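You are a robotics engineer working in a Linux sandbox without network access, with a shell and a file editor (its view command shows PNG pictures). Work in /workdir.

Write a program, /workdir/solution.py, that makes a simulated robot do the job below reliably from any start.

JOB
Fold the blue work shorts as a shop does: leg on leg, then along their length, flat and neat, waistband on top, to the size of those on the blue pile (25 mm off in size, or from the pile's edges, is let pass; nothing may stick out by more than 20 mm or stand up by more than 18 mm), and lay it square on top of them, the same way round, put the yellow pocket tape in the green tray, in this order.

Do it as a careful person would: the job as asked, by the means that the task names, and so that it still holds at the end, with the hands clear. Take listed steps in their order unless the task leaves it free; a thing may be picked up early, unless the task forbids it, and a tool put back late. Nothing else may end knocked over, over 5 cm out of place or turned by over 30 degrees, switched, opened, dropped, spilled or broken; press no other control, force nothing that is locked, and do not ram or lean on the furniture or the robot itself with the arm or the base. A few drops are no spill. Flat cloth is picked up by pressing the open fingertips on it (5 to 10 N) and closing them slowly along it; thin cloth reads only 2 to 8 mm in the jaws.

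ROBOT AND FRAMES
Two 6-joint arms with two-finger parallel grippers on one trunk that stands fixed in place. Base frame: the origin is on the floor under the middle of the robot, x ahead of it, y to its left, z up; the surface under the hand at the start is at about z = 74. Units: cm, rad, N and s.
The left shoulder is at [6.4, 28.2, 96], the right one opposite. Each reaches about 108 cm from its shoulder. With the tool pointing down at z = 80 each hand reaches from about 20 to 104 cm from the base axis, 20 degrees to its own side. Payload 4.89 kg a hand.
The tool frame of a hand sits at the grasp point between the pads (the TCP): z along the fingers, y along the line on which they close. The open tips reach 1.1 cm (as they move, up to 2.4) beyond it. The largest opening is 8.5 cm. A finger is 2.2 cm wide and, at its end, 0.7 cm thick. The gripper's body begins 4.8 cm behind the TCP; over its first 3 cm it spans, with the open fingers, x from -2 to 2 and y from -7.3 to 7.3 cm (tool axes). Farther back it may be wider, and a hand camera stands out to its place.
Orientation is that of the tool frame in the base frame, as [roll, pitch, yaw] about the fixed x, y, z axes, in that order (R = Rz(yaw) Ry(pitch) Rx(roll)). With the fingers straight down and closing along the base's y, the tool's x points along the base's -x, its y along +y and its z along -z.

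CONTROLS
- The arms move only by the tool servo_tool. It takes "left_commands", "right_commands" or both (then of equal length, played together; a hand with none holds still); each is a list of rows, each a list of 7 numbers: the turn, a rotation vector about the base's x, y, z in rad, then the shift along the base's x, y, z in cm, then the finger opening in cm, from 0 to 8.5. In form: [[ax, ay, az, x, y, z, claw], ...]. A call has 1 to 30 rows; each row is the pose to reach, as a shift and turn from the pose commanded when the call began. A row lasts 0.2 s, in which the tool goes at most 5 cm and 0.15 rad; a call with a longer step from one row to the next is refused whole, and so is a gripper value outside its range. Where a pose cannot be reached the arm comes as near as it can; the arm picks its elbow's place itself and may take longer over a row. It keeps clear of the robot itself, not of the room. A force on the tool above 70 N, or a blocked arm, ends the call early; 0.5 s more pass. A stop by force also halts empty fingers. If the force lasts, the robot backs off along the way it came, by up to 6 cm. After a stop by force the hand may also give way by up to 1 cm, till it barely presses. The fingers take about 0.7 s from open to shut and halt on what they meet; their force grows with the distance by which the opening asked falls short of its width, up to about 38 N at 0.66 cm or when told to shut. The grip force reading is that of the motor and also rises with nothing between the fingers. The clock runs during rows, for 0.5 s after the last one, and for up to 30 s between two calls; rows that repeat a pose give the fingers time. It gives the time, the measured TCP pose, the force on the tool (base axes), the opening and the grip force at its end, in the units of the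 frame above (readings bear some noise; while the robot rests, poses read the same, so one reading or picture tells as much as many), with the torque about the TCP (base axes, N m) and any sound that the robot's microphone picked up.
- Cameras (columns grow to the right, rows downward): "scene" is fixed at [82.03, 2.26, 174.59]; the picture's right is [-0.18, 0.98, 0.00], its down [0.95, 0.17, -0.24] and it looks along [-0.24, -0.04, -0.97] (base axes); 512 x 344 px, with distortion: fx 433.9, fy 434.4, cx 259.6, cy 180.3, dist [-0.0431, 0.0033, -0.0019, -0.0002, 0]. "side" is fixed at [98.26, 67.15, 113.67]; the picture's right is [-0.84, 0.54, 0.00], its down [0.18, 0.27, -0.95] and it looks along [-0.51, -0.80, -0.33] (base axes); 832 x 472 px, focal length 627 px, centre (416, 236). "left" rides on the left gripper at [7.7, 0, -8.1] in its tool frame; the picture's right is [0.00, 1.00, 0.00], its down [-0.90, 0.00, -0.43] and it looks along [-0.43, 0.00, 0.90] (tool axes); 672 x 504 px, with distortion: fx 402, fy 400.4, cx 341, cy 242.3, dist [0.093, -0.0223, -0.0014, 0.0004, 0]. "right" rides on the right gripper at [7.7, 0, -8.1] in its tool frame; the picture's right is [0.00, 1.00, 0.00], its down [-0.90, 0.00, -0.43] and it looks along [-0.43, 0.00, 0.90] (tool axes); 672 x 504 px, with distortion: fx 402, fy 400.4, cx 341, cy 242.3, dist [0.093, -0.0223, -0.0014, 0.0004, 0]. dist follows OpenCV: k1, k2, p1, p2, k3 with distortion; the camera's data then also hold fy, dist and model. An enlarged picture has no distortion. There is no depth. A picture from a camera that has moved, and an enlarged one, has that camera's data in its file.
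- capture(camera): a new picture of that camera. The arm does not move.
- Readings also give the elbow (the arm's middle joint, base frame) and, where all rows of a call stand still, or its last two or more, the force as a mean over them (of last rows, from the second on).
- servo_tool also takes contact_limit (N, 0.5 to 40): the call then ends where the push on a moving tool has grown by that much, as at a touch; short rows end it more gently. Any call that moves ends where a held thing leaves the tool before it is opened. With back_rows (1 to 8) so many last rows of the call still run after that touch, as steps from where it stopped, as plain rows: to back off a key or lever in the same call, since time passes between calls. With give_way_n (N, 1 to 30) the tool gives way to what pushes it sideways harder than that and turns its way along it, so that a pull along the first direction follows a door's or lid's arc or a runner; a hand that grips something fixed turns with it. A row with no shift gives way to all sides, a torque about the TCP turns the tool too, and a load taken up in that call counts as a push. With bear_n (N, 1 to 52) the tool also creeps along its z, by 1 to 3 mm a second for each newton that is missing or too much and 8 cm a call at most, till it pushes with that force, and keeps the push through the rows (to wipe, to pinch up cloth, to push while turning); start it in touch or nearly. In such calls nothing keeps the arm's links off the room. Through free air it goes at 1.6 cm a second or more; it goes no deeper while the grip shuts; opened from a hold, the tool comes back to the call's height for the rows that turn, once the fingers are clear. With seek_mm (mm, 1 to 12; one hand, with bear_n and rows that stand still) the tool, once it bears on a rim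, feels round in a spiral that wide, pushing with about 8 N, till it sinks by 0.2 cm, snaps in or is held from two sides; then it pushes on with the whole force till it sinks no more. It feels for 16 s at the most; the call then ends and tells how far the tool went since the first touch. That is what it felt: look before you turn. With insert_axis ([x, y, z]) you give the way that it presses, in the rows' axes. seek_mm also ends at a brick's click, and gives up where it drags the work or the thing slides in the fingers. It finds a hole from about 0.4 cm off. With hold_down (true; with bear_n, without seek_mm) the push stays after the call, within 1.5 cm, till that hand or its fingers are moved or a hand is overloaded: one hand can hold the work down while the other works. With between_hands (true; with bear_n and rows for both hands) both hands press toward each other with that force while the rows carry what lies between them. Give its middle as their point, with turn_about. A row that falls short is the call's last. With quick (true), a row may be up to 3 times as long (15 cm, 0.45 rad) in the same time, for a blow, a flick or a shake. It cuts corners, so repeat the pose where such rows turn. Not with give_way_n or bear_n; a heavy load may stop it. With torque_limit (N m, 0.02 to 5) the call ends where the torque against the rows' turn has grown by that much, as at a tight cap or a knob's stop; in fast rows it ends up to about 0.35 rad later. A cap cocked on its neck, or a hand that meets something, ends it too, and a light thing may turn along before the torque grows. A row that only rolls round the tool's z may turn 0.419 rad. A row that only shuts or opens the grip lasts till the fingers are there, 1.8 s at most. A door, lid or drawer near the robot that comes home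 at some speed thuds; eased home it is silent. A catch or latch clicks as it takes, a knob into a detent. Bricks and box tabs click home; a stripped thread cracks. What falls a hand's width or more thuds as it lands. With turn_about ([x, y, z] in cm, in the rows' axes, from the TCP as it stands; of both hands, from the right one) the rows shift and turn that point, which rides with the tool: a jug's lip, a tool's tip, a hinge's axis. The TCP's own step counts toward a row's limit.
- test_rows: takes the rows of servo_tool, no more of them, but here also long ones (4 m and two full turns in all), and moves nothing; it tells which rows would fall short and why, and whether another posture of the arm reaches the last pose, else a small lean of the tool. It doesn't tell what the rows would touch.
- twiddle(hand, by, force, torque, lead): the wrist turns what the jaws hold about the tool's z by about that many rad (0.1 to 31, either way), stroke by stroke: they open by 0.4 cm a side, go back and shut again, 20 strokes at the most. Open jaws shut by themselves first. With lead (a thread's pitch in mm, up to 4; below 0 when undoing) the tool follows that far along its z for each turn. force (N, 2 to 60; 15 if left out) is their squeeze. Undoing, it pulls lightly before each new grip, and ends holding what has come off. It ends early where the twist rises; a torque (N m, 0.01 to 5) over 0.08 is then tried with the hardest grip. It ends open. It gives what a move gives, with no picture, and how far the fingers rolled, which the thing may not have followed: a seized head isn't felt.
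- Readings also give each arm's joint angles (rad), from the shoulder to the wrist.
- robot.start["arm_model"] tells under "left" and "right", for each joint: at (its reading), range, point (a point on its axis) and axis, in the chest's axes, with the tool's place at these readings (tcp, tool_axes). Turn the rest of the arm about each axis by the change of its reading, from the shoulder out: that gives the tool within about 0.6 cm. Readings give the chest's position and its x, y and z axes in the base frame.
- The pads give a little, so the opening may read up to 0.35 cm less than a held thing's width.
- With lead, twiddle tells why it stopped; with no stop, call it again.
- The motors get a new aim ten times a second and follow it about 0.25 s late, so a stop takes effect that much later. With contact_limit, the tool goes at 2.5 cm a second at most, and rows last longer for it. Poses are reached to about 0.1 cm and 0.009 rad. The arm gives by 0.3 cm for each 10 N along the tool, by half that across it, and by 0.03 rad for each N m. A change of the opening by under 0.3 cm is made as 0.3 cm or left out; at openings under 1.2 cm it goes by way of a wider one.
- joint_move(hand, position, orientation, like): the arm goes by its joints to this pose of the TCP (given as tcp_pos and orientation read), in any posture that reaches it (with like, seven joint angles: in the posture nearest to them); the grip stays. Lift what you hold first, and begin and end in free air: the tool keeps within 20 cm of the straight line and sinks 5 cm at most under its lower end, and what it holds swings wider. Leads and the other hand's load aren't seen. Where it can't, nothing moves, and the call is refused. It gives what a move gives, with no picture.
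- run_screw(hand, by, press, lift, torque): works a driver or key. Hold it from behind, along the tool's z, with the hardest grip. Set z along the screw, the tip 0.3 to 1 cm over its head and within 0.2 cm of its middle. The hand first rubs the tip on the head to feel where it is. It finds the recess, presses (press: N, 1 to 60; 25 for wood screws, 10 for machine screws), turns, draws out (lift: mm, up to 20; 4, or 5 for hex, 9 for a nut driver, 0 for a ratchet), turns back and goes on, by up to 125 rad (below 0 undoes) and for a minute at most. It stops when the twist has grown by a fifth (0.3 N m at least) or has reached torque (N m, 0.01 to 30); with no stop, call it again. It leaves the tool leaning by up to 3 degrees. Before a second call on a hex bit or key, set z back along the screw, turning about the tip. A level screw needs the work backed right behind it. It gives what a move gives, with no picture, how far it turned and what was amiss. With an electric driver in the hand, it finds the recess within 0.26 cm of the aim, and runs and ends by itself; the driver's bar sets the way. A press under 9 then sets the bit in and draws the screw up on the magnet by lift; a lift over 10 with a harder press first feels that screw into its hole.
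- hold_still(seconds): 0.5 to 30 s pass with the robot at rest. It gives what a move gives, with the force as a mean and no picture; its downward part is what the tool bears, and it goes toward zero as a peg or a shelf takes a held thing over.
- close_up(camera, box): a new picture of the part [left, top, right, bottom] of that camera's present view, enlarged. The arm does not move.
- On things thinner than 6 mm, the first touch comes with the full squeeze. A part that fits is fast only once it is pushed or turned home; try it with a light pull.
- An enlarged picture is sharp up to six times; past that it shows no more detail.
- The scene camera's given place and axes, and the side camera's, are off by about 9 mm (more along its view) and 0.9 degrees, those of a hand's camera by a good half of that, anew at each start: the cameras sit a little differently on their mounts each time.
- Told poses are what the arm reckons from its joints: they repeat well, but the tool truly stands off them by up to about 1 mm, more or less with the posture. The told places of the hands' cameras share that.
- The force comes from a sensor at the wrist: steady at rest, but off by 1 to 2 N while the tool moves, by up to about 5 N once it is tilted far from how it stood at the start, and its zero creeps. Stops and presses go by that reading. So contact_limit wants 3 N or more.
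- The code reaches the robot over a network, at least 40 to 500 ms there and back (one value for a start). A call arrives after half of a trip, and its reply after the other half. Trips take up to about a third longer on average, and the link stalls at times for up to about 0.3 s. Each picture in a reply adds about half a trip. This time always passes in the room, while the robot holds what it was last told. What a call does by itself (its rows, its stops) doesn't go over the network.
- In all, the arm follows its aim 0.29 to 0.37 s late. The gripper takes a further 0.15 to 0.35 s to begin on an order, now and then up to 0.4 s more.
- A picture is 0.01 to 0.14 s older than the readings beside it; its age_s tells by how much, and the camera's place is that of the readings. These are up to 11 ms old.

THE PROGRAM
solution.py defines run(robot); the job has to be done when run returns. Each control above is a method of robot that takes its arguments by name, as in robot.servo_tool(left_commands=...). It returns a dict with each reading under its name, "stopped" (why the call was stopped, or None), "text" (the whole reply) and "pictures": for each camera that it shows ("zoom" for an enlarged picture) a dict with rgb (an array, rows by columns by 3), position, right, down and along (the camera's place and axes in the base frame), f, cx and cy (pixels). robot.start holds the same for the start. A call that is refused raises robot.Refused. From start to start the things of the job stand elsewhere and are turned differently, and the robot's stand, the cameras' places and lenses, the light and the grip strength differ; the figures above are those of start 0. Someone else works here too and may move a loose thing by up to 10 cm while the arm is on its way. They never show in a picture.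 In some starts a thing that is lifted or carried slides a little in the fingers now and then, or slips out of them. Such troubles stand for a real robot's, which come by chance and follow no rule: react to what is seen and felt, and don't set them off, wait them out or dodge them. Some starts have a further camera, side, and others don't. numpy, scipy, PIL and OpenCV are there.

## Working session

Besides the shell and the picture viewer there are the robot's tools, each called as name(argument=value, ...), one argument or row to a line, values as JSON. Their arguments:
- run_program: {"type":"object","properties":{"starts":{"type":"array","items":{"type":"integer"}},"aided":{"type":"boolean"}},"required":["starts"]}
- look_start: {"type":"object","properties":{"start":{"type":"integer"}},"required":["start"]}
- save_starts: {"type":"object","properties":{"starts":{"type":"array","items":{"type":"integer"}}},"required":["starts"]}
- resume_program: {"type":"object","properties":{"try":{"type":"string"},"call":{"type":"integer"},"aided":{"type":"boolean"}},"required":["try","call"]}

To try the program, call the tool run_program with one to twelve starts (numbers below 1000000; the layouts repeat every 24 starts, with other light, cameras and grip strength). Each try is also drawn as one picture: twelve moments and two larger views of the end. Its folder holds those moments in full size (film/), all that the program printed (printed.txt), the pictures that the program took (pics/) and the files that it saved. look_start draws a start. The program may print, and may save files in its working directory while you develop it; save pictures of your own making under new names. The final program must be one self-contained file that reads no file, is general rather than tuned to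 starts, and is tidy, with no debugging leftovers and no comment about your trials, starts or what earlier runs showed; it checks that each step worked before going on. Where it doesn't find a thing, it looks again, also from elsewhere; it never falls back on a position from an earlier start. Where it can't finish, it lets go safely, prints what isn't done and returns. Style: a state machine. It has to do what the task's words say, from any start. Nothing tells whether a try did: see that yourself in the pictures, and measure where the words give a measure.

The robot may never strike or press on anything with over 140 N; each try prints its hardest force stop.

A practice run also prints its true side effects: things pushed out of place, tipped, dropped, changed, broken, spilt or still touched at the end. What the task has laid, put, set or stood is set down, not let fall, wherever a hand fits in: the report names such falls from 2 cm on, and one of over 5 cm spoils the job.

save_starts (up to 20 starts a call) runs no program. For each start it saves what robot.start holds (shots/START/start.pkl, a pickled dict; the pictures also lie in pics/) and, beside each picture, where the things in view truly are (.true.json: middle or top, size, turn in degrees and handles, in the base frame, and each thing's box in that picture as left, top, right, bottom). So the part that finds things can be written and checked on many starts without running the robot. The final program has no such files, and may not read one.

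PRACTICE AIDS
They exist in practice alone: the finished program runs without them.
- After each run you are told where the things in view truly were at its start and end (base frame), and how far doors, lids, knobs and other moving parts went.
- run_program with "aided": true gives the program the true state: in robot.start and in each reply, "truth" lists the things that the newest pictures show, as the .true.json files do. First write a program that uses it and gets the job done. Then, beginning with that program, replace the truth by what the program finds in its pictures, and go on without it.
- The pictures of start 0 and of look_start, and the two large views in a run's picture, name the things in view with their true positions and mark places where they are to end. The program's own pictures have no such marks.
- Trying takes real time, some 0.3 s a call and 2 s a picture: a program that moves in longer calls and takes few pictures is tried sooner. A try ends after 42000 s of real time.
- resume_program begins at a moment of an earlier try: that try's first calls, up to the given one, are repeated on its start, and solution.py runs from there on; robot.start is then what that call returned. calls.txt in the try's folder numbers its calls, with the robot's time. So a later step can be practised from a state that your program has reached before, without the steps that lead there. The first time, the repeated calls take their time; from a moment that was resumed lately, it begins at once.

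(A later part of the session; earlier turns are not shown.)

```bash
cd /workdir && cat dev/skills.py dev/dbg.py dev/e4.py
```

```text
# ---------------------------------------------------------------- skills

class Worker:
    """What the robot knows of the table, and the handling steps that the job is made of."""

    REACH = 99.0
    CLEAR_Z = TABLE_Z + 14.0
    PINCH_OPENING = 4.5
    TAPE_Z = TABLE_Z + 2.5

    def __init__(self, robot):
        self.body = Body(robot)
        self.arm = self.body.arm
        self.table = self.pile = self.tray = self.tape = self.shorts = None
        self.twist = {}

    # -- moving about

    def above(self, hand, pose, height):
        """The pose raised, and drawn in as far as the reach asks."""
        pos = pose.pos + height * UP
        inward = at(unit((self.arm[hand].base - pos)[:2]), 0.0)
        for _ in range(12):
            if not self.arm[hand].reaches(pos, pose.rot):
                pos = pos + inward
        return pose._replace(pos=pos)

    def travel(self, goals, move=None):
        move = move or self.body.move()
        low = {h: self.above(h, move.end(h), self.CLEAR_Z - move.end(h).pos[2]) for h in goals
               if move.end(h).pos[2] < self.CLEAR_Z - 2.0}
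        return (move.to(low, step=6.0) if low else move).to(goals, step=10.0)

    def aside(self, hand):
        return Pose(np.array([44.0, 46.0 * self.arm[hand].side, 116.0]), DOWN, WIDE)

    def held_at(self, hand, pos, yaw, least=0.0):
        """The pose of a hand that holds cloth, turned with it as far as the wrist allows."""
        azimuth = self.arm[hand].azimuth(pos)
        rot = self.arm[hand].leaning(pos, azimuth + np.clip(wrap(yaw + self.twist[hand] - azimuth), -125.0, 125.0), least)
        return None if rot is None else Pose(pos, rot)

    def run_move(self, move, **options):
        stopped = move.play(**options)
        if stopped:
            raise Trouble(stopped)

    # -- looking

    def look(self, goals, move=None):
        self.run_move(self.travel(goals, move).wait(1))
        return [self.body.capture(hand) for hand in goals]

    def look_over(self, centre, move=None, distance=62.0):
        return self.look({h: self.body.viewpoint(h, centre + (0.0, 15.0 * self.arm[h].side), distance, 0.0) for h in HANDS}, move)

    def views(self, pics, height):
        return [TopView(pic, TABLE_Z + height, self.table.mask) for pic in pics]

    def find_shorts(self, pics):
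        pile = Grid.morph(Grid.fill(self.pile.place(PILE_OUTLINE)), cv2.MORPH_DILATE, 2.0)
        cloth = cloth_in(self.views(pics, 0.7)) & (self.table.clearance(Grid.XY) > -0.5) & ~pile
        parts = Grid.blobs(Grid.morph(Grid.morph(cloth, cv2.MORPH_CLOSE, 0.5), cv2.MORPH_OPEN, 0.5), 100.0)
        if not parts:
            raise Trouble("the shorts are not in view")
        self.shorts = parts[0]
        return self.shorts

    def things(self, tape=True):
        """Where the pile, the tray and the tape lie."""
        tray = Frame(*self.tray).place([(-7.0, -4.3), (7.0, -4.3), (7.0, 4.3), (-7.0, 4.3)])
        mask = Grid.fill(self.pile.place(PILE_OUTLINE)) | Grid.fill(tray)
        return mask | (np.linalg.norm(Grid.XY - self.tape, axis=2) < 3.5) if tape else mask

    def survey_table(self):
        pics = []
        for x, z, tilt in ((46.0, 128.0, -12.0), (58.0, 134.0, 18.0)):
            pics += self.look({h: Pose(np.array([x, 27.0 * self.arm[h].side, z]), tool(0.0, tilt), WIDE) for h in HANDS})
        self.table = self.table or Table([TopView(pic) for pic in pics])
        self.pile = find_pile(self.views(pics, 2.6), self.table)
        self.tray = next(filter(None, (find_tray(pic, self.table) for pic in pics[::-1])), None)
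        self.tape = next((t for t in (find_tape(pic, self.table) for pic in pics) if t is not None), None)
        return pics

    # -- the tape

    def tape_pose(self, hand, xy, yaw, z):
        pos = at(xy, z)
        azimuth = self.arm[hand].azimuth(pos)
        yaw = azimuth + wrap(yaw - azimuth, 180.0)
        return next((Pose(pos, rot) for rot in (tool(yaw, tilt) for tilt in range(0, 31, 5)) if self.arm[hand].reaches(pos, rot)), None)

    def take_tape(self, hand, yaw):
        pic, = self.look({hand: self.body.viewpoint(hand, self.tape, 32.0)})
        found = find_tape(pic, self.table)
        if found is None:
            raise Trouble("the tape is not where it was")
        self.tape = found
        pose = self.tape_pose(hand, self.tape, yaw, self.TAPE_Z)
        self.run_move(self.travel({hand: self.above(hand, pose, 9.0)}).to({hand: self.above(hand, pose, 3.0)}, step=3.0))
        self.run_move(self.body.move().to({hand: pose}, step=1.0), contact_limit=10.0)
        self.run_move(self.body.move().to({hand: Pose(grip=3.8)}))
        if not 4.2 < self.body.opening(hand) < 6.6:
            raise Trouble("the tape is not in the fingers")

    def parking_place(self):
        """Free table within both hands' reach, as far to the pile's side as can be."""
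        places = Grid.XY[::2, ::2].reshape(-1, 2)
        fit = (self.table.clearance(places) > 5.0) & (Grid.outside(self.things(tape=False))(places) > 7.0)
        fit &= Grid.outside(self.shorts)(places) > 8.0
        for hand in HANDS:
            fit &= np.linalg.norm(places - self.arm[hand].base[:2], axis=1) < 89.0
        fit &= (places - self.tray[0]) @ self.table.across > 0.0
        if not fit.any():
            raise Trouble("there is no place to put the tape aside")
        return places[fit][np.argmin(places[fit] @ (self.table.across + 0.5 * self.table.inward))]

    def carry_tape(self, hand, target, yaw):
        """Carries the tape low along the near edge, rising only over what is in the way."""
        start = self.body.pos(hand)[:2]
        bend = start + ((target - start) @ self.table.inward) * self.table.inward
        bend = bend + 0.25 * (target - bend)
        bend = bend if self.table.clearance(bend) > 4.0 else (start + target) / 2
        route = np.vstack([np.linspace(p, q, int(dist(p, q) / 4.0) + 2)[1:] for p, q in ((start, bend), (bend, target))])
        near = Grid.outside(self.things(tape=False) | self.shorts)(route)
        move = self.body.move().shift([hand], 1.4 * UP)
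        for xy, room in zip(route, near):
            move.to({hand: self.tape_pose(hand, xy, yaw, self.TAPE_Z + np.clip(8.5 - room, 1.4, 11.0))}, step=6.0)
        return move

    # -- cloth

    def pinch_pose(self, hand, xy, yaw, slack=45, height=0.0):
        """Open fingertips pressed on the cloth at xy, closing across the heading yaw or nearly so."""
        arm, options = self.arm[hand], []
        azimuth = arm.azimuth(xy)
        for change in range(-slack, slack + 1, 15):
            turned = azimuth + wrap(yaw + change - azimuth, 180.0)
            for tilt in range(0, 36, 5):
                sin, cos = np.sin(np.radians(tilt)), np.cos(np.radians(tilt))
                pose = Pose(at(xy - 1.1 * sin * direction(turned), TABLE_Z + height + 0.3 + 2.06 * cos + 0.9 * sin),
                            tool(turned, tilt), self.PINCH_OPENING)
                if arm.reaches(pose.pos, pose.rot):
                    options.append((tilt + 0.4 * abs(change), turned, pose))
                    break
        return min(options, key=lambda option: option[0]) if options else None

    def pinch(self, poses, move=None, lift=7.0):
        """Pinches the cloth up; tells whether every hand got some."""
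        move = self.travel({h: self.above(h, p, 11.0) for h, p in poses.items()}, move)
        move.to({h: self.above(h, p, 2.5) for h, p in poses.items()}, step=4.3).to(poses, rows=2).to(poses)
        move.shift(poses, 0.2 * UP, grip=0.0, rows=4).shift(poses, 0.2 * UP, rows=4)
        move.to({h: self.above(h, p._replace(grip=0.0), lift) for h, p in poses.items()}, step=2.5)
        self.run_move(move)
        return all(self.holds(hand) for hand in poses)

    def holds(self, hand):
        return self.body.aim[hand].grip == 0.0 and self.body.opening(hand) > 0.09

    def let_go(self, move, hands):
        return move.shift(hands, 0.1 * UP, grip=5.5, rows=2).shift(hands, 0.15 * UP, rows=3)

    def plan_lay(self, span, width, depth):
        """The frame, at the middle of the held edge, in which cloth of that size is best laid out."""
        mids = Grid.XY[::8, ::8].reshape(-1, 2)
        mids = mids[(self.table.clearance(mids) > 3.0) & (mids[:, 0] < self.REACH)]
        harm = (self.table.clearance(Grid.XY) < 1.0) + 3.0 * Grid.morph(self.things(), cv2.MORPH_DILATE, 3.0)
        shape = np.array([(u * depth, v * (span + u * (width - span))) for u in np.linspace(0, 1, 7) for v in np.linspace(-0.55, 0.55, 11)])
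        best = (np.inf,)
        for yaw in self.table.yaw + np.arange(-45.0, 76.0, 15.0):
            frame = Frame((0.0, 0.0), yaw)
            cost = 150.0 * Grid.read(harm, mids[:, None] + frame.place(shape)).mean(1) + 0.05 * abs(yaw)
            cost += 0.3 * np.maximum(44.0 - mids[:, 0], 0.0) + 0.05 * np.abs(mids[:, 1])
            for hand in HANDS:
                end = mids - self.arm[hand].side * span / 2 * frame.b
                cost += 3.0 * np.maximum(3.5 - self.table.clearance(end), 0.0)
                cost += 0.6 * np.maximum(np.linalg.norm(end + (depth + 3.0) * frame.a - self.arm[hand].base[:2], axis=1) - self.REACH, 0.0)
                cost += 3.0 * np.maximum(np.linalg.norm(end - self.arm[hand].base[:2], axis=1) - self.REACH + 6.0, 0.0)
            best = min(best, (cost.min(), yaw, *mids[np.argmin(cost)]))
        return Frame(best[2:], best[1])

    def pair(self, frame, ahead, span, height, least=0.0):
        """Both hands on a line across the frame, or None where one cannot reach."""
        poses = {h: self.held_at(h, at(frame.place((ahead, -self.arm[h].side * span / 2)), TABLE_Z + height), frame.yaw, least)
                 for h in HANDS}
        return poses if all(poses.values()) else None

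    def span(self):
        return dist(self.body.pos("left"), self.body.pos("right"))

    def farthest(self, frame, span, height, most):
        return next((ahead for ahead in np.arange(most, -20.0, -1.0) if self.pair(frame, ahead + 2.0, span, height)), 0.0)

    def stretch(self, frame, span, most, height):
        """Hangs the cloth between the hands and draws it taut; returns the span."""
        ahead = self.farthest(frame, most, height, height + 2.0) - 22.0
        self.run_move(self.body.move().to(self.pair(frame, ahead, span, height, 25.0), step=6.0))
        self.body.move().to(self.pair(frame, ahead, most, height, 25.0), step=1.0).play(contact_limit=4.0)
        if not all(self.holds(hand) for hand in HANDS):
            raise Trouble("the cloth slipped out")
        return self.span()

    def lay(self, frame, span, height):
        """Swings the hanging cloth out and draws it back onto the table."""
        move = self.body.move().to(self.pair(frame, self.farthest(frame, span, height, height + 2.0), span, height, 25.0), step=7.5)
        return move.to(self.pair(frame, 3.0, span, 5.5), step=5.5).to(self.pair(frame, 0.0, span, 3.1), rows=2)

import time, pickle, traceback
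np.set_printoptions(precision=1, suppress=True, linewidth=220)
T0 = time.time()
LOG = open('log.txt', 'w')
def log(*a): print(*a, file=LOG, flush=True)
def r1(v): return np.round(np.array(v, float), 1).tolist()
class Spy:
    """dev only: logs every call"""
    def __init__(s, robot):
        s.r = robot; s.start = robot.start; s.Refused = robot.Refused; s.n = 0; s.last = robot.start; s.truth = robot.start.get('truth'); s.tag = ''; s.known = None
    def shorts(s):
        for t in s.truth or []:
            if 'own_corners' in t: s.known = t
        return s.known
    def __getattr__(s, name):
        def call(**kw):
            r = getattr(s.r, name)(**kw); s.n += 1
            s.truth = r.get('truth', s.truth)
            if name == 'capture':
                p = dict(r['pictures'][kw['camera']]); l = s.last
                p['state'] = {k: v for k, v in l.items() if k.startswith(('left_', 'right_'))}; p['truth'] = s.truth; p['camera'] = kw['camera']; p['tag'] = s.tag
                p['rgb'] = cv2.imencode('.png', p['rgb'])[1]
                pickle.dump(p, open('cap%03d.pkl' % s.n, 'wb'))
                log('  #%d capture %s %s' % (s.n, kw['camera'], s.tag))
            elif 'left_tcp_pos' in r:
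                s.last = r
                n = len(kw.get('left_commands', kw.get('right_commands', [])))
                log('  #%d rows %d wall %.0f t %.1f' % (s.n, n, time.time() - T0, r['time']), (r['stopped'] or '')[:70],
                    *['%s %s F%s o%.2f' % (h[0].upper(), np.array(r[h + '_tcp_pos']), np.array(r[h + '_wrist_force']), r[h + '_opening']) for h in HANDS if h + '_commands' in kw])
                for line in r['text'].split('\n'):
                    if any(w in line for w in ('out of reach', 'short by', 'sound', 'heard', 'slip', 'left the')): log('     !', line[:220])
                t = s.shorts()
                if t: log('       own', t['own_corners'], 'neck', t['neck'], 'top', t['top_z'], 'open', t['lies_open'])
            return r
        return call

VARIANTS = {76.5: ('near', 'far', 'bis', 'one'), 74.2: ('near', 'W', 'line', 'one'), 74.3: ('left', 'far', 'bis', 'one'),
            78.3: ('near', 'W', 'bis', 'two'), 81.3: ('near', 'far', 'line', 'two'), 75.6: ('near', 'H', 'cross', 'one')}
def gaze(eye, target):
    sight = unit(target - eye); y = unit(np.cross(UP, sight)); z = turn(y, 15.5) @ sight
    rot = np.column_stack([np.cross(y, z), y, z]); return Pose(eye - rot @ Body.CAMERA, rot, WIDE)
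class E(Worker):
    def tag(s, t): s.spy.tag = t; log('==', t)
    def snap(s, *cams):
        for c in cams:
            try: s.body.capture(c)
            except s.spy.Refused: pass
    def own(s): return np.array(s.spy.shorts()['own_corners'], float)
    def near_corner(s, mask, p):
        cs = [c for c in corners(mask) if dist(c[0], p[:2]) < 7.5]
        if cs: return min(cs, key=lambda c: dist(c[0], p[:2]) + 0.05 * c[2])[:2]
        line = Grid.outline(mask); q = line[np.argmin(np.linalg.norm(line - p[:2], axis=1))]
        log('no corner near', p, 'outline at', q)
        return (q, inward_at(mask, q)) if dist(q, p[:2]) < 5 else (p[:2], unit(Grid.XY[mask].mean(0) - p[:2]))
    def go(s):
        b = s.body; k = s.spy.shorts()['centre'][0]
        first, tail, wgrip, fold = VARIANTS.get(round(k, 1), getattr(s.spy.r, 'variant', None) or VARIANTS[76.5]); log(first, tail, wgrip, fold); print(first, tail, wgrip, fold)
        s.tag('survey'); s.find_shorts(s.survey_table()); log('pile', s.pile.origin, s.pile.yaw, 'tray', s.tray, 'tape', s.tape)
        s.tag('tape'); spot = s.parking_place(); yaw = s.table.yaw; log('spot', spot)
        s.take_tape('left', yaw)
        m = s.carry_tape('left', spot, yaw).to({'left': s.tape_pose('left', spot, yaw, s.TAPE_Z + 0.05)}, rows=2).wait(1)
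        m.shift(['left'], 0.1 * UP, grip=7.0).wait(3); s.tape = spot
        s.tag('heap'); mask = s.find_shorts(s.look({'left': b.viewpoint('left', Grid.XY[s.shorts].mean(0) - (2, 0), 52.0), 'right': s.aside('right')}, m)[:1])
        cs = corners(mask, 5.0); log(cs)
        tip, inw, _ = min(cs, key=lambda c: c[2] + (3 * c[0] @ s.table.inward if first == 'near' else -3 * c[0] @ s.table.across))
        for attempt in range(3):
            if tip is not None:
                _, yaw, pose = s.pinch_pose('left', tip + 3.0 * inw, heading(inw))
                s.tag('pinch1'); ok = s.pinch({'left': pose}, s.travel({'right': s.aside('right')}) if attempt else None); log(tip, inw, 'ok', ok)
                F = s.plan_lay(56.0, 48.0, 38.0); log('lay2', F.origin, F.yaw)
                s.twist['left'] = yaw - F.yaw
                m = b.move().to({'left': s.held_at('left', at(pose.pos, 110.0), F.yaw)}, step=6.0)
                m.to({'left': s.held_at('left', at(F.place((16.0, 22.0)), TABLE_Z + 64.0), F.yaw)}, step=6.0).wait(2)
                s.twist['left'] = 0.0
                s.tag('tail'); end = F.place((16.0, -25.0))
                m.to({'left': s.held_at('left', at(end, TABLE_Z + 27.0), F.yaw)}, step=5.0)
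                pic, = s.look({'right': b.viewpoint('right', F.place((16.0, 10.0)), 48.0)}, m); s.snap('side')
                mask = s.find_shorts([pic]); line = Grid.outline(mask); line = line[(line - end) @ F.b > 8.0]
                tip = line[np.argmax(np.linalg.norm(line - end, axis=1))]; inw = inward_at(mask, tip); own = s.own(); log('far tip', tip)
                if tail != 'far' and not attempt:
                    cand = own[2:] if tail == 'W' else own[:2]; c = cand[np.argmax((cand[:, :2] - end) @ F.b)]
                    if c[2] < 80 and abs(Grid.outside(mask)(c[None, :2])[0]) < 4.5: tip, inw = s.near_corner(mask, c)
                for depth in (3.0, 5.0):
                    _, yaw, pose = s.pinch_pose('right', tip + depth * inw, heading(inw)); s.twist['right'] = yaw - F.yaw
                    s.tag('pinch2'); ok = s.pinch({'right': pose}); log(tip, inw, 'ok', ok)
                    if ok: break
                s.tag('stretch2'); span = s.stretch(F, s.span(), 68.0, 42.0); log('span', span); s.snap('side')
                s.tag('lay2'); m = s.let_go(s.lay(F, span - 1.5, 42.0), HANDS)
                mask = s.find_shorts(s.look_over(F.place((14.0, 0.0)), m)); s.snap('side')
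            own = s.own(); cs = [s.near_corner(mask, p) for p in own[2:]]; log('W', cs); options = []
            for pair in (cs, cs[::-1]):
                trail = heading(pair[0][0] - pair[1][0]) - 90.0
                got = {h: s.pinch_pose(h, c[0] + (3.0 if wgrip == 'bis' else 3.8) * c[1], {'bis': heading(c[1]), 'line': trail, 'cross': trail + 90}[wgrip], 30) for h, c in zip(HANDS, pair)}
                if all(got.values()):
                    gap = b.gap({h: g[2] for h, g in got.items()}); log('option', trail, gap)
                    if gap > -1: options.append((sum(g[0] for g in got.values()) + 10 * max(6 - gap, 0) + 0.3 * abs(wrap(trail)), trail, got))
            if not options:
                tip, inw = min(cs, key=lambda c: Grid.outside(mask)(c[0][None])[0] ** 2); continue
            _, trail, got = min(options, key=lambda o: o[0])
            s.twist = {h: wrap(g[1] - trail) for h, g in got.items()}
            s.tag('pinchW'); ok = s.pinch({h: g[2] for h, g in got.items()}); log('ok', ok, s.twist); tip = None
            F = s.plan_lay(34.0, 60.0, 50.0); log('lay3', F.origin, F.yaw)
            if not ok:
                m = s.let_go(b.move().shift(HANDS, -6 * UP, rows=3), HANDS); mask = s.find_shorts(s.look_over(Grid.XY[mask].mean(0) - (4, 0), m)); continue
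            s.tag('stretchW'); span = s.stretch(F, min(s.span(), 26.0), 48.0, 55.0); log('span', span); s.snap('side'); span -= 1.0
            if 26 < span < 42: break
            mask = s.find_shorts(s.look_over(F.place((18.0, 0.0)), s.let_go(s.lay(F, span, 50.0), HANDS)))
        else: return
        if fold == 'one':
            s.tag('lay3'); m = s.let_go(s.lay(F, span, 55.0), ['right'])
            s.look({'right': b.viewpoint('right', F.place((17.0, 5.0)), 68.0, 0.0)}, m); s.snap('scene', 'side')
            s.tag('double'); m = b.move().to({'right': s.aside('right')}, step=12.0)
            for u in np.linspace(0, 1, 11)[1:]:
                m.to({'left': s.held_at('left', at(F.place((0.0, span * (u - 0.5))), TABLE_Z + 3.1 + 0.6 * u + 11.0 * np.sin(np.pi * u) ** 0.8), F.yaw)}, step=7.0)
            m = s.let_go(m.wait(1), ['left']); centre = F.place((13.0, 6.0))
        else:
            near = (s.table.middle - s.table.half[0] * s.table.inward)[0]; xc = max(near + 24.0, 74.0); yw = s.pile.origin[1] + 12.0
            line = lambda y, h: {k: s.held_at(k, np.array([xc + s.arm[k].side * span / 2, y, TABLE_Z + h]), -90.0, 30.0 if k == 'right' else 0.0) for k in HANDS}
            s.twist = {h: t + 30 * 0 for h, t in s.twist.items()}
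            ys = next(y for y in np.arange(yw + 56, yw, -1.0) if all(line(y + 2, 55.0).values()))
            s.tag('lay3x'); log('xc', xc, 'yw', yw, 'ys', ys)
            m = b.move().to(line(ys - 22, 55.0), step=5.0, smooth=True).wait(3).to(line(ys, 55.0), step=7.5).to(line(yw + 3, 5.5), step=5.5).to(line(yw, 3.1), rows=2)
            mask = s.find_shorts(s.look({'left': b.viewpoint('left', np.array([xc - 5, yw + 28]), 70.0, 0.0)}, s.let_go(m, ['left']))); s.snap('scene', 'side')
            own = s.own(); hn, hf = sorted(own[:2], key=lambda p: p[0]); tip, inw = s.near_corner(mask, hn); g = tip + 3.5 * inw
            g[0] = max(g[0], near + 3.0)
            _, yaw, pose = s.pinch_pose('left', g, 90.0, 30); s.twist['left'] = yaw
            s.tag('pinchH'); log(tip, 'ok', s.pinch({'left': pose}, lift=3.0))
            s.tag('double'); m = b.move(); p0 = {h: b.pos(h)[:2] for h in HANDS}
            p1 = {'right': np.array([xc + span / 2, yw]), 'left': hf[:2] + (g - hn[:2]) * (-1, 1)}
            for u in np.linspace(0, 1, 15)[1:]:
                m.to({h: s.held_at(h, at(p0[h] + u * (p1[h] - p0[h]), TABLE_Z + 3.7 + 0.33 * dist(p0[h], p1[h]) * np.sin(np.pi * u) ** 0.8), -90.0 if h == 'right' else 0.0) for h in HANDS}, step=7.0)
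            m = s.let_go(m.wait(1), HANDS); centre = np.array([xc + 6, yw + 22])
        mask = s.find_shorts(s.look_over(centre, m)); s.snap('side'); own = s.own(); neck = np.array(s.spy.shorts()['neck'])[:2]
        D = Frame(neck, heading(own[2:, :2].mean(0) - neck) + 90.0); probe = np.arange(6.0, -12.0, -0.25)
        edge = probe[np.argmin(Grid.read(mask, D.place([(a, 10.5) for a in probe])))]; log('doubled', D.origin, D.yaw, 'edge', edge)
        _, yaw, pose = s.pinch_pose('right', D.place((edge + 3.2, 10.5)), D.yaw + 90.0, 0, 0.2); s.twist['right'] = wrap(yaw - D.yaw)
        s.tag('pinchD'); log('ok', s.pinch({'right': pose}, s.travel({'left': s.aside('left')})), s.twist)
        G = Frame(F.place((0.0, 4.0)), F.yaw); one = lambda fr, a, bb, z, least=0.0: s.held_at('right', at(fr.place((a, bb)), z), fr.yaw, least)
        s.tag('hang'); m = b.move().to({'right': s.held_at('right', at(D.place((16.0, 10.5)), 108.0), D.yaw)}, step=5.0)
        m.to({'right': one(G, 26.0, 0.0, TABLE_Z + 60.0, 30.0), 'left': gaze(np.array([42.0, 44.0, 128.0]), at(G.place((26.0, 0.0)), 104.0))}, step=4.5, smooth=True).wait(4)
        s.run_move(m); s.snap('left', 'side'); L = b.pos('right')[2] - s.own()[:2, 2].mean() + 5.0; L = float(np.clip(L, 44, 56)); log('L', L)
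        s.tag('trial'); far = next(a for a in np.arange(L, 0, -1.0) if one(G, a + 2, 0.0, TABLE_Z + L + 3))
        m = b.move().to({'right': one(G, far, 0.0, TABLE_Z + L + 3, 30.0)}, step=4.5, smooth=True).to({'right': one(G, -2.0, 0.0, TABLE_Z + 5.0)}, step=4.5)
        s.look({'left': b.viewpoint('left', G.place((18.0, -4.0)), 66.0, 0.0)}, m); s.snap('side')
        s.tag('topile'); P = s.pile; B = 10.8
        m = b.move().to({'right': one(G, 30.0, 0.0, PILE_TOP + L + 4, 30.0), 'left': gaze(np.array([46.0, 36.0, 126.0]), at(P.place((12.0, B)), 92.0))}, step=5.0)
        far = next(a for a in np.arange(27.0, 0, -1.0) if one(P, a + 1, B, PILE_TOP + L + 3)); log('far', far)
        m.to({'right': one(P, far, B, PILE_TOP + L + 3, 30.0)}, step=4.0, smooth=True).wait(3); s.run_move(m); s.snap('left', 'side')
        s.tag('legs'); s.run_move(b.move().to({'right': one(P, -4.0, B, PILE_TOP + L - 26.0)}, step=3.0)); s.snap('left', 'side', 'scene')
        s.tag('fold'); last = one(P, 24.0, B, PILE_TOP + 4.2)
        m = b.move().to({'right': one(P, 13.0, B, PILE_TOP + 17.0)}, step=3.0).to({'right': last}, step=3.0).wait(1)
        m.shift(['right'], 0.5 * UP, grip=3.5, rows=2).wait(3)
        s.look({'right': b.viewpoint('right', P.place((14.0, 15.0)), 48.0)}, m); s.snap('left', 'side', 'scene')
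        print('end', s.spy.shorts(), 'pile', P.origin, P.yaw)
def run(robot):
    spy = Spy(robot); e = E(spy); e.spy = spy
    try: e.go()
    except Exception: log(traceback.format_exc()); print(traceback.format_exc()[-600:]); e.snap('scene', 'side', 'left', 'right')
```

```bash
cd /workdir && cat runs/007_start3/log.txt | cut -c1-260; cat runs/007_start3/printed.txt | head -40; ls runs/007_start3 runs/007_start3/film
```

```text
near far bis one
== survey
  #1 rows 5 wall 4 t 1.9  L [ 46.   27.  128.1] F[0.1 0.3 0.2] o8.53 R [ 46. -27. 128.] F[0.1 0.4 0.2] o8.53
       own [[80.3, 6.5, 74.1], [78.5, -11.1, 74.1], [76.2, 0.5, 76.1], [79.3, 1.0, 76.8]] neck [81.5, 5.8, 76.4] top 82.0 open 0.21
  #2 capture left survey
  #3 capture right survey
  #4 rows 3 wall 13 t 4.1  L [ 58.   27.  134.1] F[-1.  -0.6  0.3] o8.53 R [ 58.  -27.  134.1] F[-0.4  0.6 -0.3] o8.53
       own [[80.3, 6.5, 74.1], [78.5, -11.1, 74.1], [76.2, 0.5, 76.1], [79.3, 1.0, 76.8]] neck [81.5, 5.8, 76.4] top 82.0 open 0.21
  #5 capture left survey
  #6 capture right survey
pile [ 70.5 -17.9] 0.1569191754994108 tray (array([ 54., -35.]), 90.0) tape [71.4 31.5]
== tape
spot [ 52.5 -20.5]
  #7 rows 6 wall 25 t 7.6  L [76.6 31.8 96.1] F[-0.1  0.2  0.9] o8.53
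       own [[80.3, 6.5, 74.1], [78.5, -11.1, 74.1], [76.2, 0.5, 76.1], [79.3, 1.0, 76.8]] neck [81.5, 5.8, 76.4] top 82.0 open 0.21
  #8 capture left tape
  #9 rows 4 wall 31 t 9.7  L [71.1 31.6 79.6] F[0.1 0.5 0.9] o8.53
       own [[80.3, 6.5, 74.1], [78.5, -11.1, 74.1], [76.2, 0.5, 76.1], [79.3, 1.0, 76.8]] neck [81.5, 5.8, 76.4] top 82.0 open 0.21
  #10 rows 4 wall 36 t 11.9  L [71.  31.7 76.5] F[-0.1 -0.1  0.7] o8.53
       own [[80.3, 6.5, 74.1], [78.5, -11.1, 74.1], [76.2, 0.5, 76.1], [79.3, 1.0, 76.8]] neck [81.5, 5.8, 76.4] top 82.0 open 0.21
  #11 rows 1 wall 42 t 13.7  L [70.9 31.6 76.5] F[-0.2  0.2  1.4] o5.16
       own [[80.3, 6.5, 74.1], [78.5, -11.1, 74.1], [76.2, 0.5, 76.1], [79.3, 1.0, 76.8]] neck [81.5, 5.8, 76.4] top 82.0 open 0.21
== heap
  #12 rows 30 wall 65 t 20.8  L [ 69.5   1.4 116.3] F[-0.4  0.4  0.6] o8.53 R [ 44. -46. 116.] F[0.  0.1 0.1] o8.53
       own [[80.3, 6.5, 74.1], [78.5, -11.1, 74.1], [76.2, 0.5, 76.1], [79.3, 1.0, 76.8]] neck [81.5, 5.8, 76.4] top 82.0 open 0.21
  #13 rows 1 wall 69 t 21.9  L [ 69.4   1.4 116.4] F[-0.1  0.1  0.1] o8.53 R [ 44.  -46.1 116.1] F[ 0.   0.6 -0.1] o8.53
       own [[80.3, 6.5, 74.1], [78.5, -11.1, 74.1], [76.2, 0.5, 76.1], [79.3, 1.0, 76.8]] neck [81.5, 5.8, 76.4] top 82.0 open 0.21
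  #14 capture left heap
  #15 capture right heap
[(array([91. , -2.8]), array([-0.8, -0.6]), 111.09048461914062), (array([81.8, 13. ]), array([-0.6, -0.8]), 116.38050079345703), (array([62. ,  5.5]), array([ 0.9, -0.4]), 120.55683898925781), (array([64.2, -5. ]), array([0.8, 0.6]), 144.50115966796875), (arra
== pinch1
  #16 rows 19 wall 251 t 29.4  L [64.8  4.4 83.3] F[ 0.4  0.2 -1.1] o0.43
       own [[78.3, 6.7, 74.1], [78.5, -11.1, 74.1], [75.7, 0.5, 76.5], [78.4, 1.2, 76.8]] neck [80.0, 6.3, 76.3] top 82.6 open 0.19
[62.   5.5] [ 0.9 -0.4] ok True
lay2 [57. 16.] -0.6281204223632812
== tail
  #17 rows 30 wall 753 t 37.4  L [ 73.3  40.8 101. ] F[ 0.3 -0.1 -0.3] o0.43 R [ 64.   -4.9 112.8] F[-0.2  0.3  0.1] o8.53
       own [[74.1, 46.7, 84.2], [68.8, 20.2, 74.2], [79.8, 16.9, 74.1], [82.5, 19.8, 74.1]] neck [81.6, 10.0, 74.5] top 100.3 open 0.3
  #18 rows 2 wall 814 t 38.7  L [ 73.3  40.8 101. ] F[ 0.2 -0.8 -0.3] o0.43 R [ 68.    3.4 112.2] F[-0.3 -0.5  0.1] o8.53
       own [[73.8, 46.4, 84.2], [68.8, 20.2, 74.2], [79.8, 16.9, 74.1], [82.5, 19.8, 74.1]] neck [81.6, 10.0, 74.5] top 100.4 open 0.3
  #19 capture right tail
  #20 capture side tail
far tip [67.8  6.5]
== pinch2
  #21 rows 19 wall 1267 t 51.4  R [69.   9.3 83.3] F[ 0.   0.1 -1. ] o0.64
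       own [[74.0, 46.4, 84.1], [68.4, 18.3, 74.2], [79.8, 16.9, 74.1], [82.5, 19.7, 74.1]] neck [81.8, 10.0, 74.5] top 100.3 open 0.28
[67.8  6.5] [0.4 0.9] ok True
== stretch2
  #22 rows 7 wall 1336 t 53.8  L [ 79.2  33.9 116. ] F[-1.  -0.4 -1.1] o0.43 R [ 78.8  -2.4 116. ] F[-0.5  1.  -1.8] o0.61
       own [[83.8, 40.8, 100.5], [77.3, -2.8, 104.2], [80.6, -6.7, 88.5], [81.5, 23.8, 74.1]] neck [83.4, 6.8, 79.8] top 115.8 open 0.17
  #23 rows 16 wall 1417 t 56.5 stopped in row 5 (left hand): the force on the tool changed by as much L [ 79.2  37.6 116. ] F[-0.2 -2.6 -1.4] o0.43 R [ 78.7  -6.1 116. ] F[-0.3  2.2 -1.2] o0.61
       own [[84.3, 44.6, 100.7], [77.4, -5.0, 103.6], [83.4, -4.9, 87.4], [78.5, 23.4, 76.7]] neck [82.6, 11.5, 82.5] top 115.7 open 0.15
span 43.63253144157465
  #24 capture side stretch2
== lay2
  #25 rows 28 wall 1576 t 64.1  L [ 69.   30.5 126.4] F[-0.2 -0.3  0.3] o8.53 R [ 62.9  -4.9 125.7] F[-1.  -0.1 -0.9] o8.53
       own [[69.6, 44.9, 74.3], [67.0, -4.1, 74.1], [80.8, -8.2, 75.2], [97.3, 24.6, 75.5]] neck [90.0, 7.8, 74.5] top 78.5 open 0.63
  #26 capture left lay2
  #27 capture right lay2
  #28 capture side lay2
W [(array([79.8, -7. ]), array([-0.3,  0.9])), (array([96., 26.]), array([-1. , -0.3]))]
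option -26.216752856419234 13.527116814144232
== pinchW
  #29 rows 21 wall 1789 t 72.9  L [93.  24.9 83.3] F[-3.1 -6.4 -0.9] o0.35 R [78.8 -4.  83.2] F[ 2.   5.3 -1.4] o0.41
       own [[69.6, 44.9, 74.3], [67.0, -4.1, 74.1], [80.8, -7.9, 82.1], [96.6, 24.8, 81.7]] neck [89.6, 8.2, 78.0] top 82.8 open 0.61
ok True {'left': np.float64(44.04812179242032), 'right': np.float64(-43.767198306750004)}
lay3 [53. 18.] -0.6281204223632812
== stretchW
  #30 rows 9 wall 1867 t 76.1  L [ 77.2  31.  129.1] F[-0.8 -0.9 -1.5] o0.32 R [ 76.8   4.5 129. ] F[-0.3  0.1 -2.2] o0.35
       own [[80.1, 36.2, 85.6], [81.0, 4.4, 84.9], [80.6, 1.7, 129.0], [81.1, 32.4, 128.9]] neck [85.3, 17.6, 119.7] top 129.6 open 0.21
  #31 rows 11 wall 1927 t 78.5 stopped in row 4 (left hand): the force on the tool changed by as much L [ 77.2  33.8 129.1] F[-0.9 -3.1 -1. ] o0.32 R [ 76.7   1.8 129.1] F[-0.3  2.8 -1. ] o0.35
       own [[81.3, 37.8, 85.2], [82.4, 2.2, 85.1], [80.5, -0.9, 129.0], [81.1, 35.3, 129.0]] neck [83.7, 17.6, 125.1] top 129.7 open 0.19
span 32.0250729897685
  #32 capture side stretchW
== lay3
  #33 rows 30 wall 2195 t 86.7  L [53.2 33.5 77.3] F[ 1.6 -0.4  5. ] o0.32 R [ 58.    2.3 130.2] F[-0.3 -0.4 -1.1] o8.53
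       own [[89.4, 33.1, 74.1], [86.8, -1.2, 74.2], [57.5, -0.5, 76.3], [56.6, 35.3, 75.7]] neck [59.6, 18.1, 75.0] top 80.0 open 0.51
  #34 rows 1 wall 2231 t 87.8  L [53.2 33.5 77.2] F[ 1.3 -0.2  6. ] o0.32 R [ 58.1   2.5 130.2] F[ 0.  -0.7  0.2] o8.53
       own [[89.4, 33.2, 74.1], [86.8, -1.2, 74.2], [57.5, -0.5, 76.3], [56.6, 35.3, 75.7]] neck [59.6, 18.1, 75.0] top 80.0 open 0.51
  #35 capture right lay3
  #36 capture scene lay3
  #37 capture side lay3
== double
  #38 rows 29 wall 2456 t 96.9  L [ 67.4  27.  126.2] F[-0.3  0.1  0.8] o8.53 R [ 61.   -7.2 126.1] F[-0.7 -1.1 -0.7] o8.53
       own [[62.7, 38.7, 74.1], [86.9, -1.2, 74.2], [58.6, -2.3, 77.1], [54.7, 2.1, 79.3]] neck [56.3, 16.0, 75.2] top 80.1 open 0.42
  #39 capture left double
  #40 capture right double
  #41 capture side double
doubled [56.3 16. ] 1.2453642667683766 edge -9.25
== pinchD
  #42 rows 26 wall 2594 t 105.5  L [ 44.   45.9 116. ] F[-0.1 -0.3  0.3] o8.53 R [50.5  5.3 83.5] F[ 0.  -0.4 -1.5] o0.75
       own [[60.6, 37.7, 74.2], [86.9, -1.2, 74.2], [58.8, -2.4, 76.8], [55.9, 0.5, 80.5]] neck [55.7, 15.3, 76.1] top 85.4 open 0.42
ok True {'left': np.float64(44.04812179242032), 'right': np.float64(90.0)}
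== hang
  #43 rows 23 wall 2766 t 111.0  L [ 50.7  37.  128.5] F[-2.4 -2.1 -0.1] o8.53 R [ 78.9  13.8 134.2] F[-0.9 -0.2 -2.3] o0.72
       own [[75.8, 23.7, 101.7], [84.3, 16.3, 81.4], [78.4, 10.6, 104.9], [84.4, 7.6, 131.5]] neck [80.1, 17.7, 121.1] top 135.9 open 0.12
  #44 capture left hang
  #45 capture side hang
L 47.59
== trial
  #46 rows 25 wall 2974 t 118.1  L [ 64.6  19.6 130. ] F[-0.1 -0.2  0.5] o8.53 R [51.  14.  79.1] F[ 0.8 -0.8 -0.3] o0.64
       own [[71.8, 19.8, 74.1], [97.3, 15.7, 74.2], [63.9, 7.3, 75.8], [54.3, 6.3, 77.0]] neck [61.1, 14.1, 78.3] top 80.9 open 0.32
  #47 capture left trial
  #48 capture side trial
== topile
far 27.0
  #49 rows 30 wall 3163 t 125.8  L [ 51.5  26.3 126.7] F[-2.2 -2.3  1.4] o8.53 R [ 97.5 -28.6 127.8] F[-0.6  0.5 -2. ] o0.64
       own [[95.0, -18.5, 94.9], [105.3, -28.2, 74.2], [91.8, -27.7, 96.9], [100.3, -37.0, 126.4]] neck [100.0, -29.8, 112.8] top 129.0 open 0.11
  #50 rows 2 wall 3187 t 127.2  L [ 51.5  26.3 126.8] F[-2.2 -2.5  0.7] o8.53 R [ 97.5 -28.6 127.9] F[-0.4  0.8 -1.5] o0.64
       own [[94.8, -19.1, 94.9], [105.3, -28.3, 74.2], [92.1, -28.5, 97.1], [100.3, -37.0, 126.6]] neck [100.1, -30.0, 113.0] top 129.2 open 0.11
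  #51 capture left topile
  #52 capture side topile
== legs
  #53 rows 15 wall 3350 t 131.8  R [ 66.6 -28.6  98.8] F[ 0.  -1.1 -0.4] o0.61
       own [[77.0, -22.9, 77.3], [105.4, -28.7, 74.2], [73.8, -31.6, 77.3], [70.1, -36.1, 96.2]] neck [72.3, -32.5, 86.0] top 100.5 open 0.29
  #54 capture left legs
  #55 capture side legs
  #56 capture scene legs
== fold
  #57 rows 26 wall 3592 t 139.1  R [ 81.8 -32.7 112.5] F[-0.1 -0.3 -0.4] o8.53
       own [[77.3, -22.6, 77.3], [105.3, -28.8, 74.2], [73.7, -31.7, 77.3], [94.8, -37.1, 80.2]] neck [81.8, -31.2, 80.6] top 85.5 open 0.25
  #58 capture right fold
  #59 capture left fold
  #60 capture side fold
  #61 capture scene fold
near far bis one
end {'name': 'blue work shorts', 'centre': [85.6, -28.6, 79.5], 'corners': [[74.6, -19.9, 80.0], [77.5, -37.2, 79.4], [105.1, -35.1, 75.3], [103.5, -25.0, 75.9]], 'top_z': 85.5, 'own_corners': [[77.3, -22.6, 77.3], [105.3, -28.8, 74.2], [73.7, -31.7, 77.3], [94.8, -37.1, 80.2]], 'lies_open': 0.25, 'neck': [81.8, -31.2, 80.6]} pile [ 70.5 -17.9] 0.1569191754994108
runs/007_start3:
calls.txt
cap002.pkl
cap003.pkl
cap005.pkl
cap006.pkl
cap008.pkl
cap014.pkl
cap015.pkl
cap019.pkl
cap020.pkl
cap024.pkl
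cap026.pkl
cap027.pkl
cap028.pkl
cap032.pkl
cap035.pkl
cap036.pkl
cap037.pkl
cap039.pkl
cap040.pkl
cap041.pkl
cap044.pkl
cap045.pkl
cap047.pkl
cap048.pkl
cap051.pkl
cap052.pkl
cap054.pkl
cap055.pkl
cap056.pkl
cap058.pkl
cap059.pkl
cap060.pkl
cap061.pkl
film
film.png
log.txt
pics
printed.txt
solution.py

runs/007_start3/film:
00_0s.png
01_14s.png
02_29s.png
03_51s.png
04_64s.png
05_78s.png
06_87s.png
07_97s.png
08_111s.png
09_126s.png
10_140s.png
11_141s.png
```

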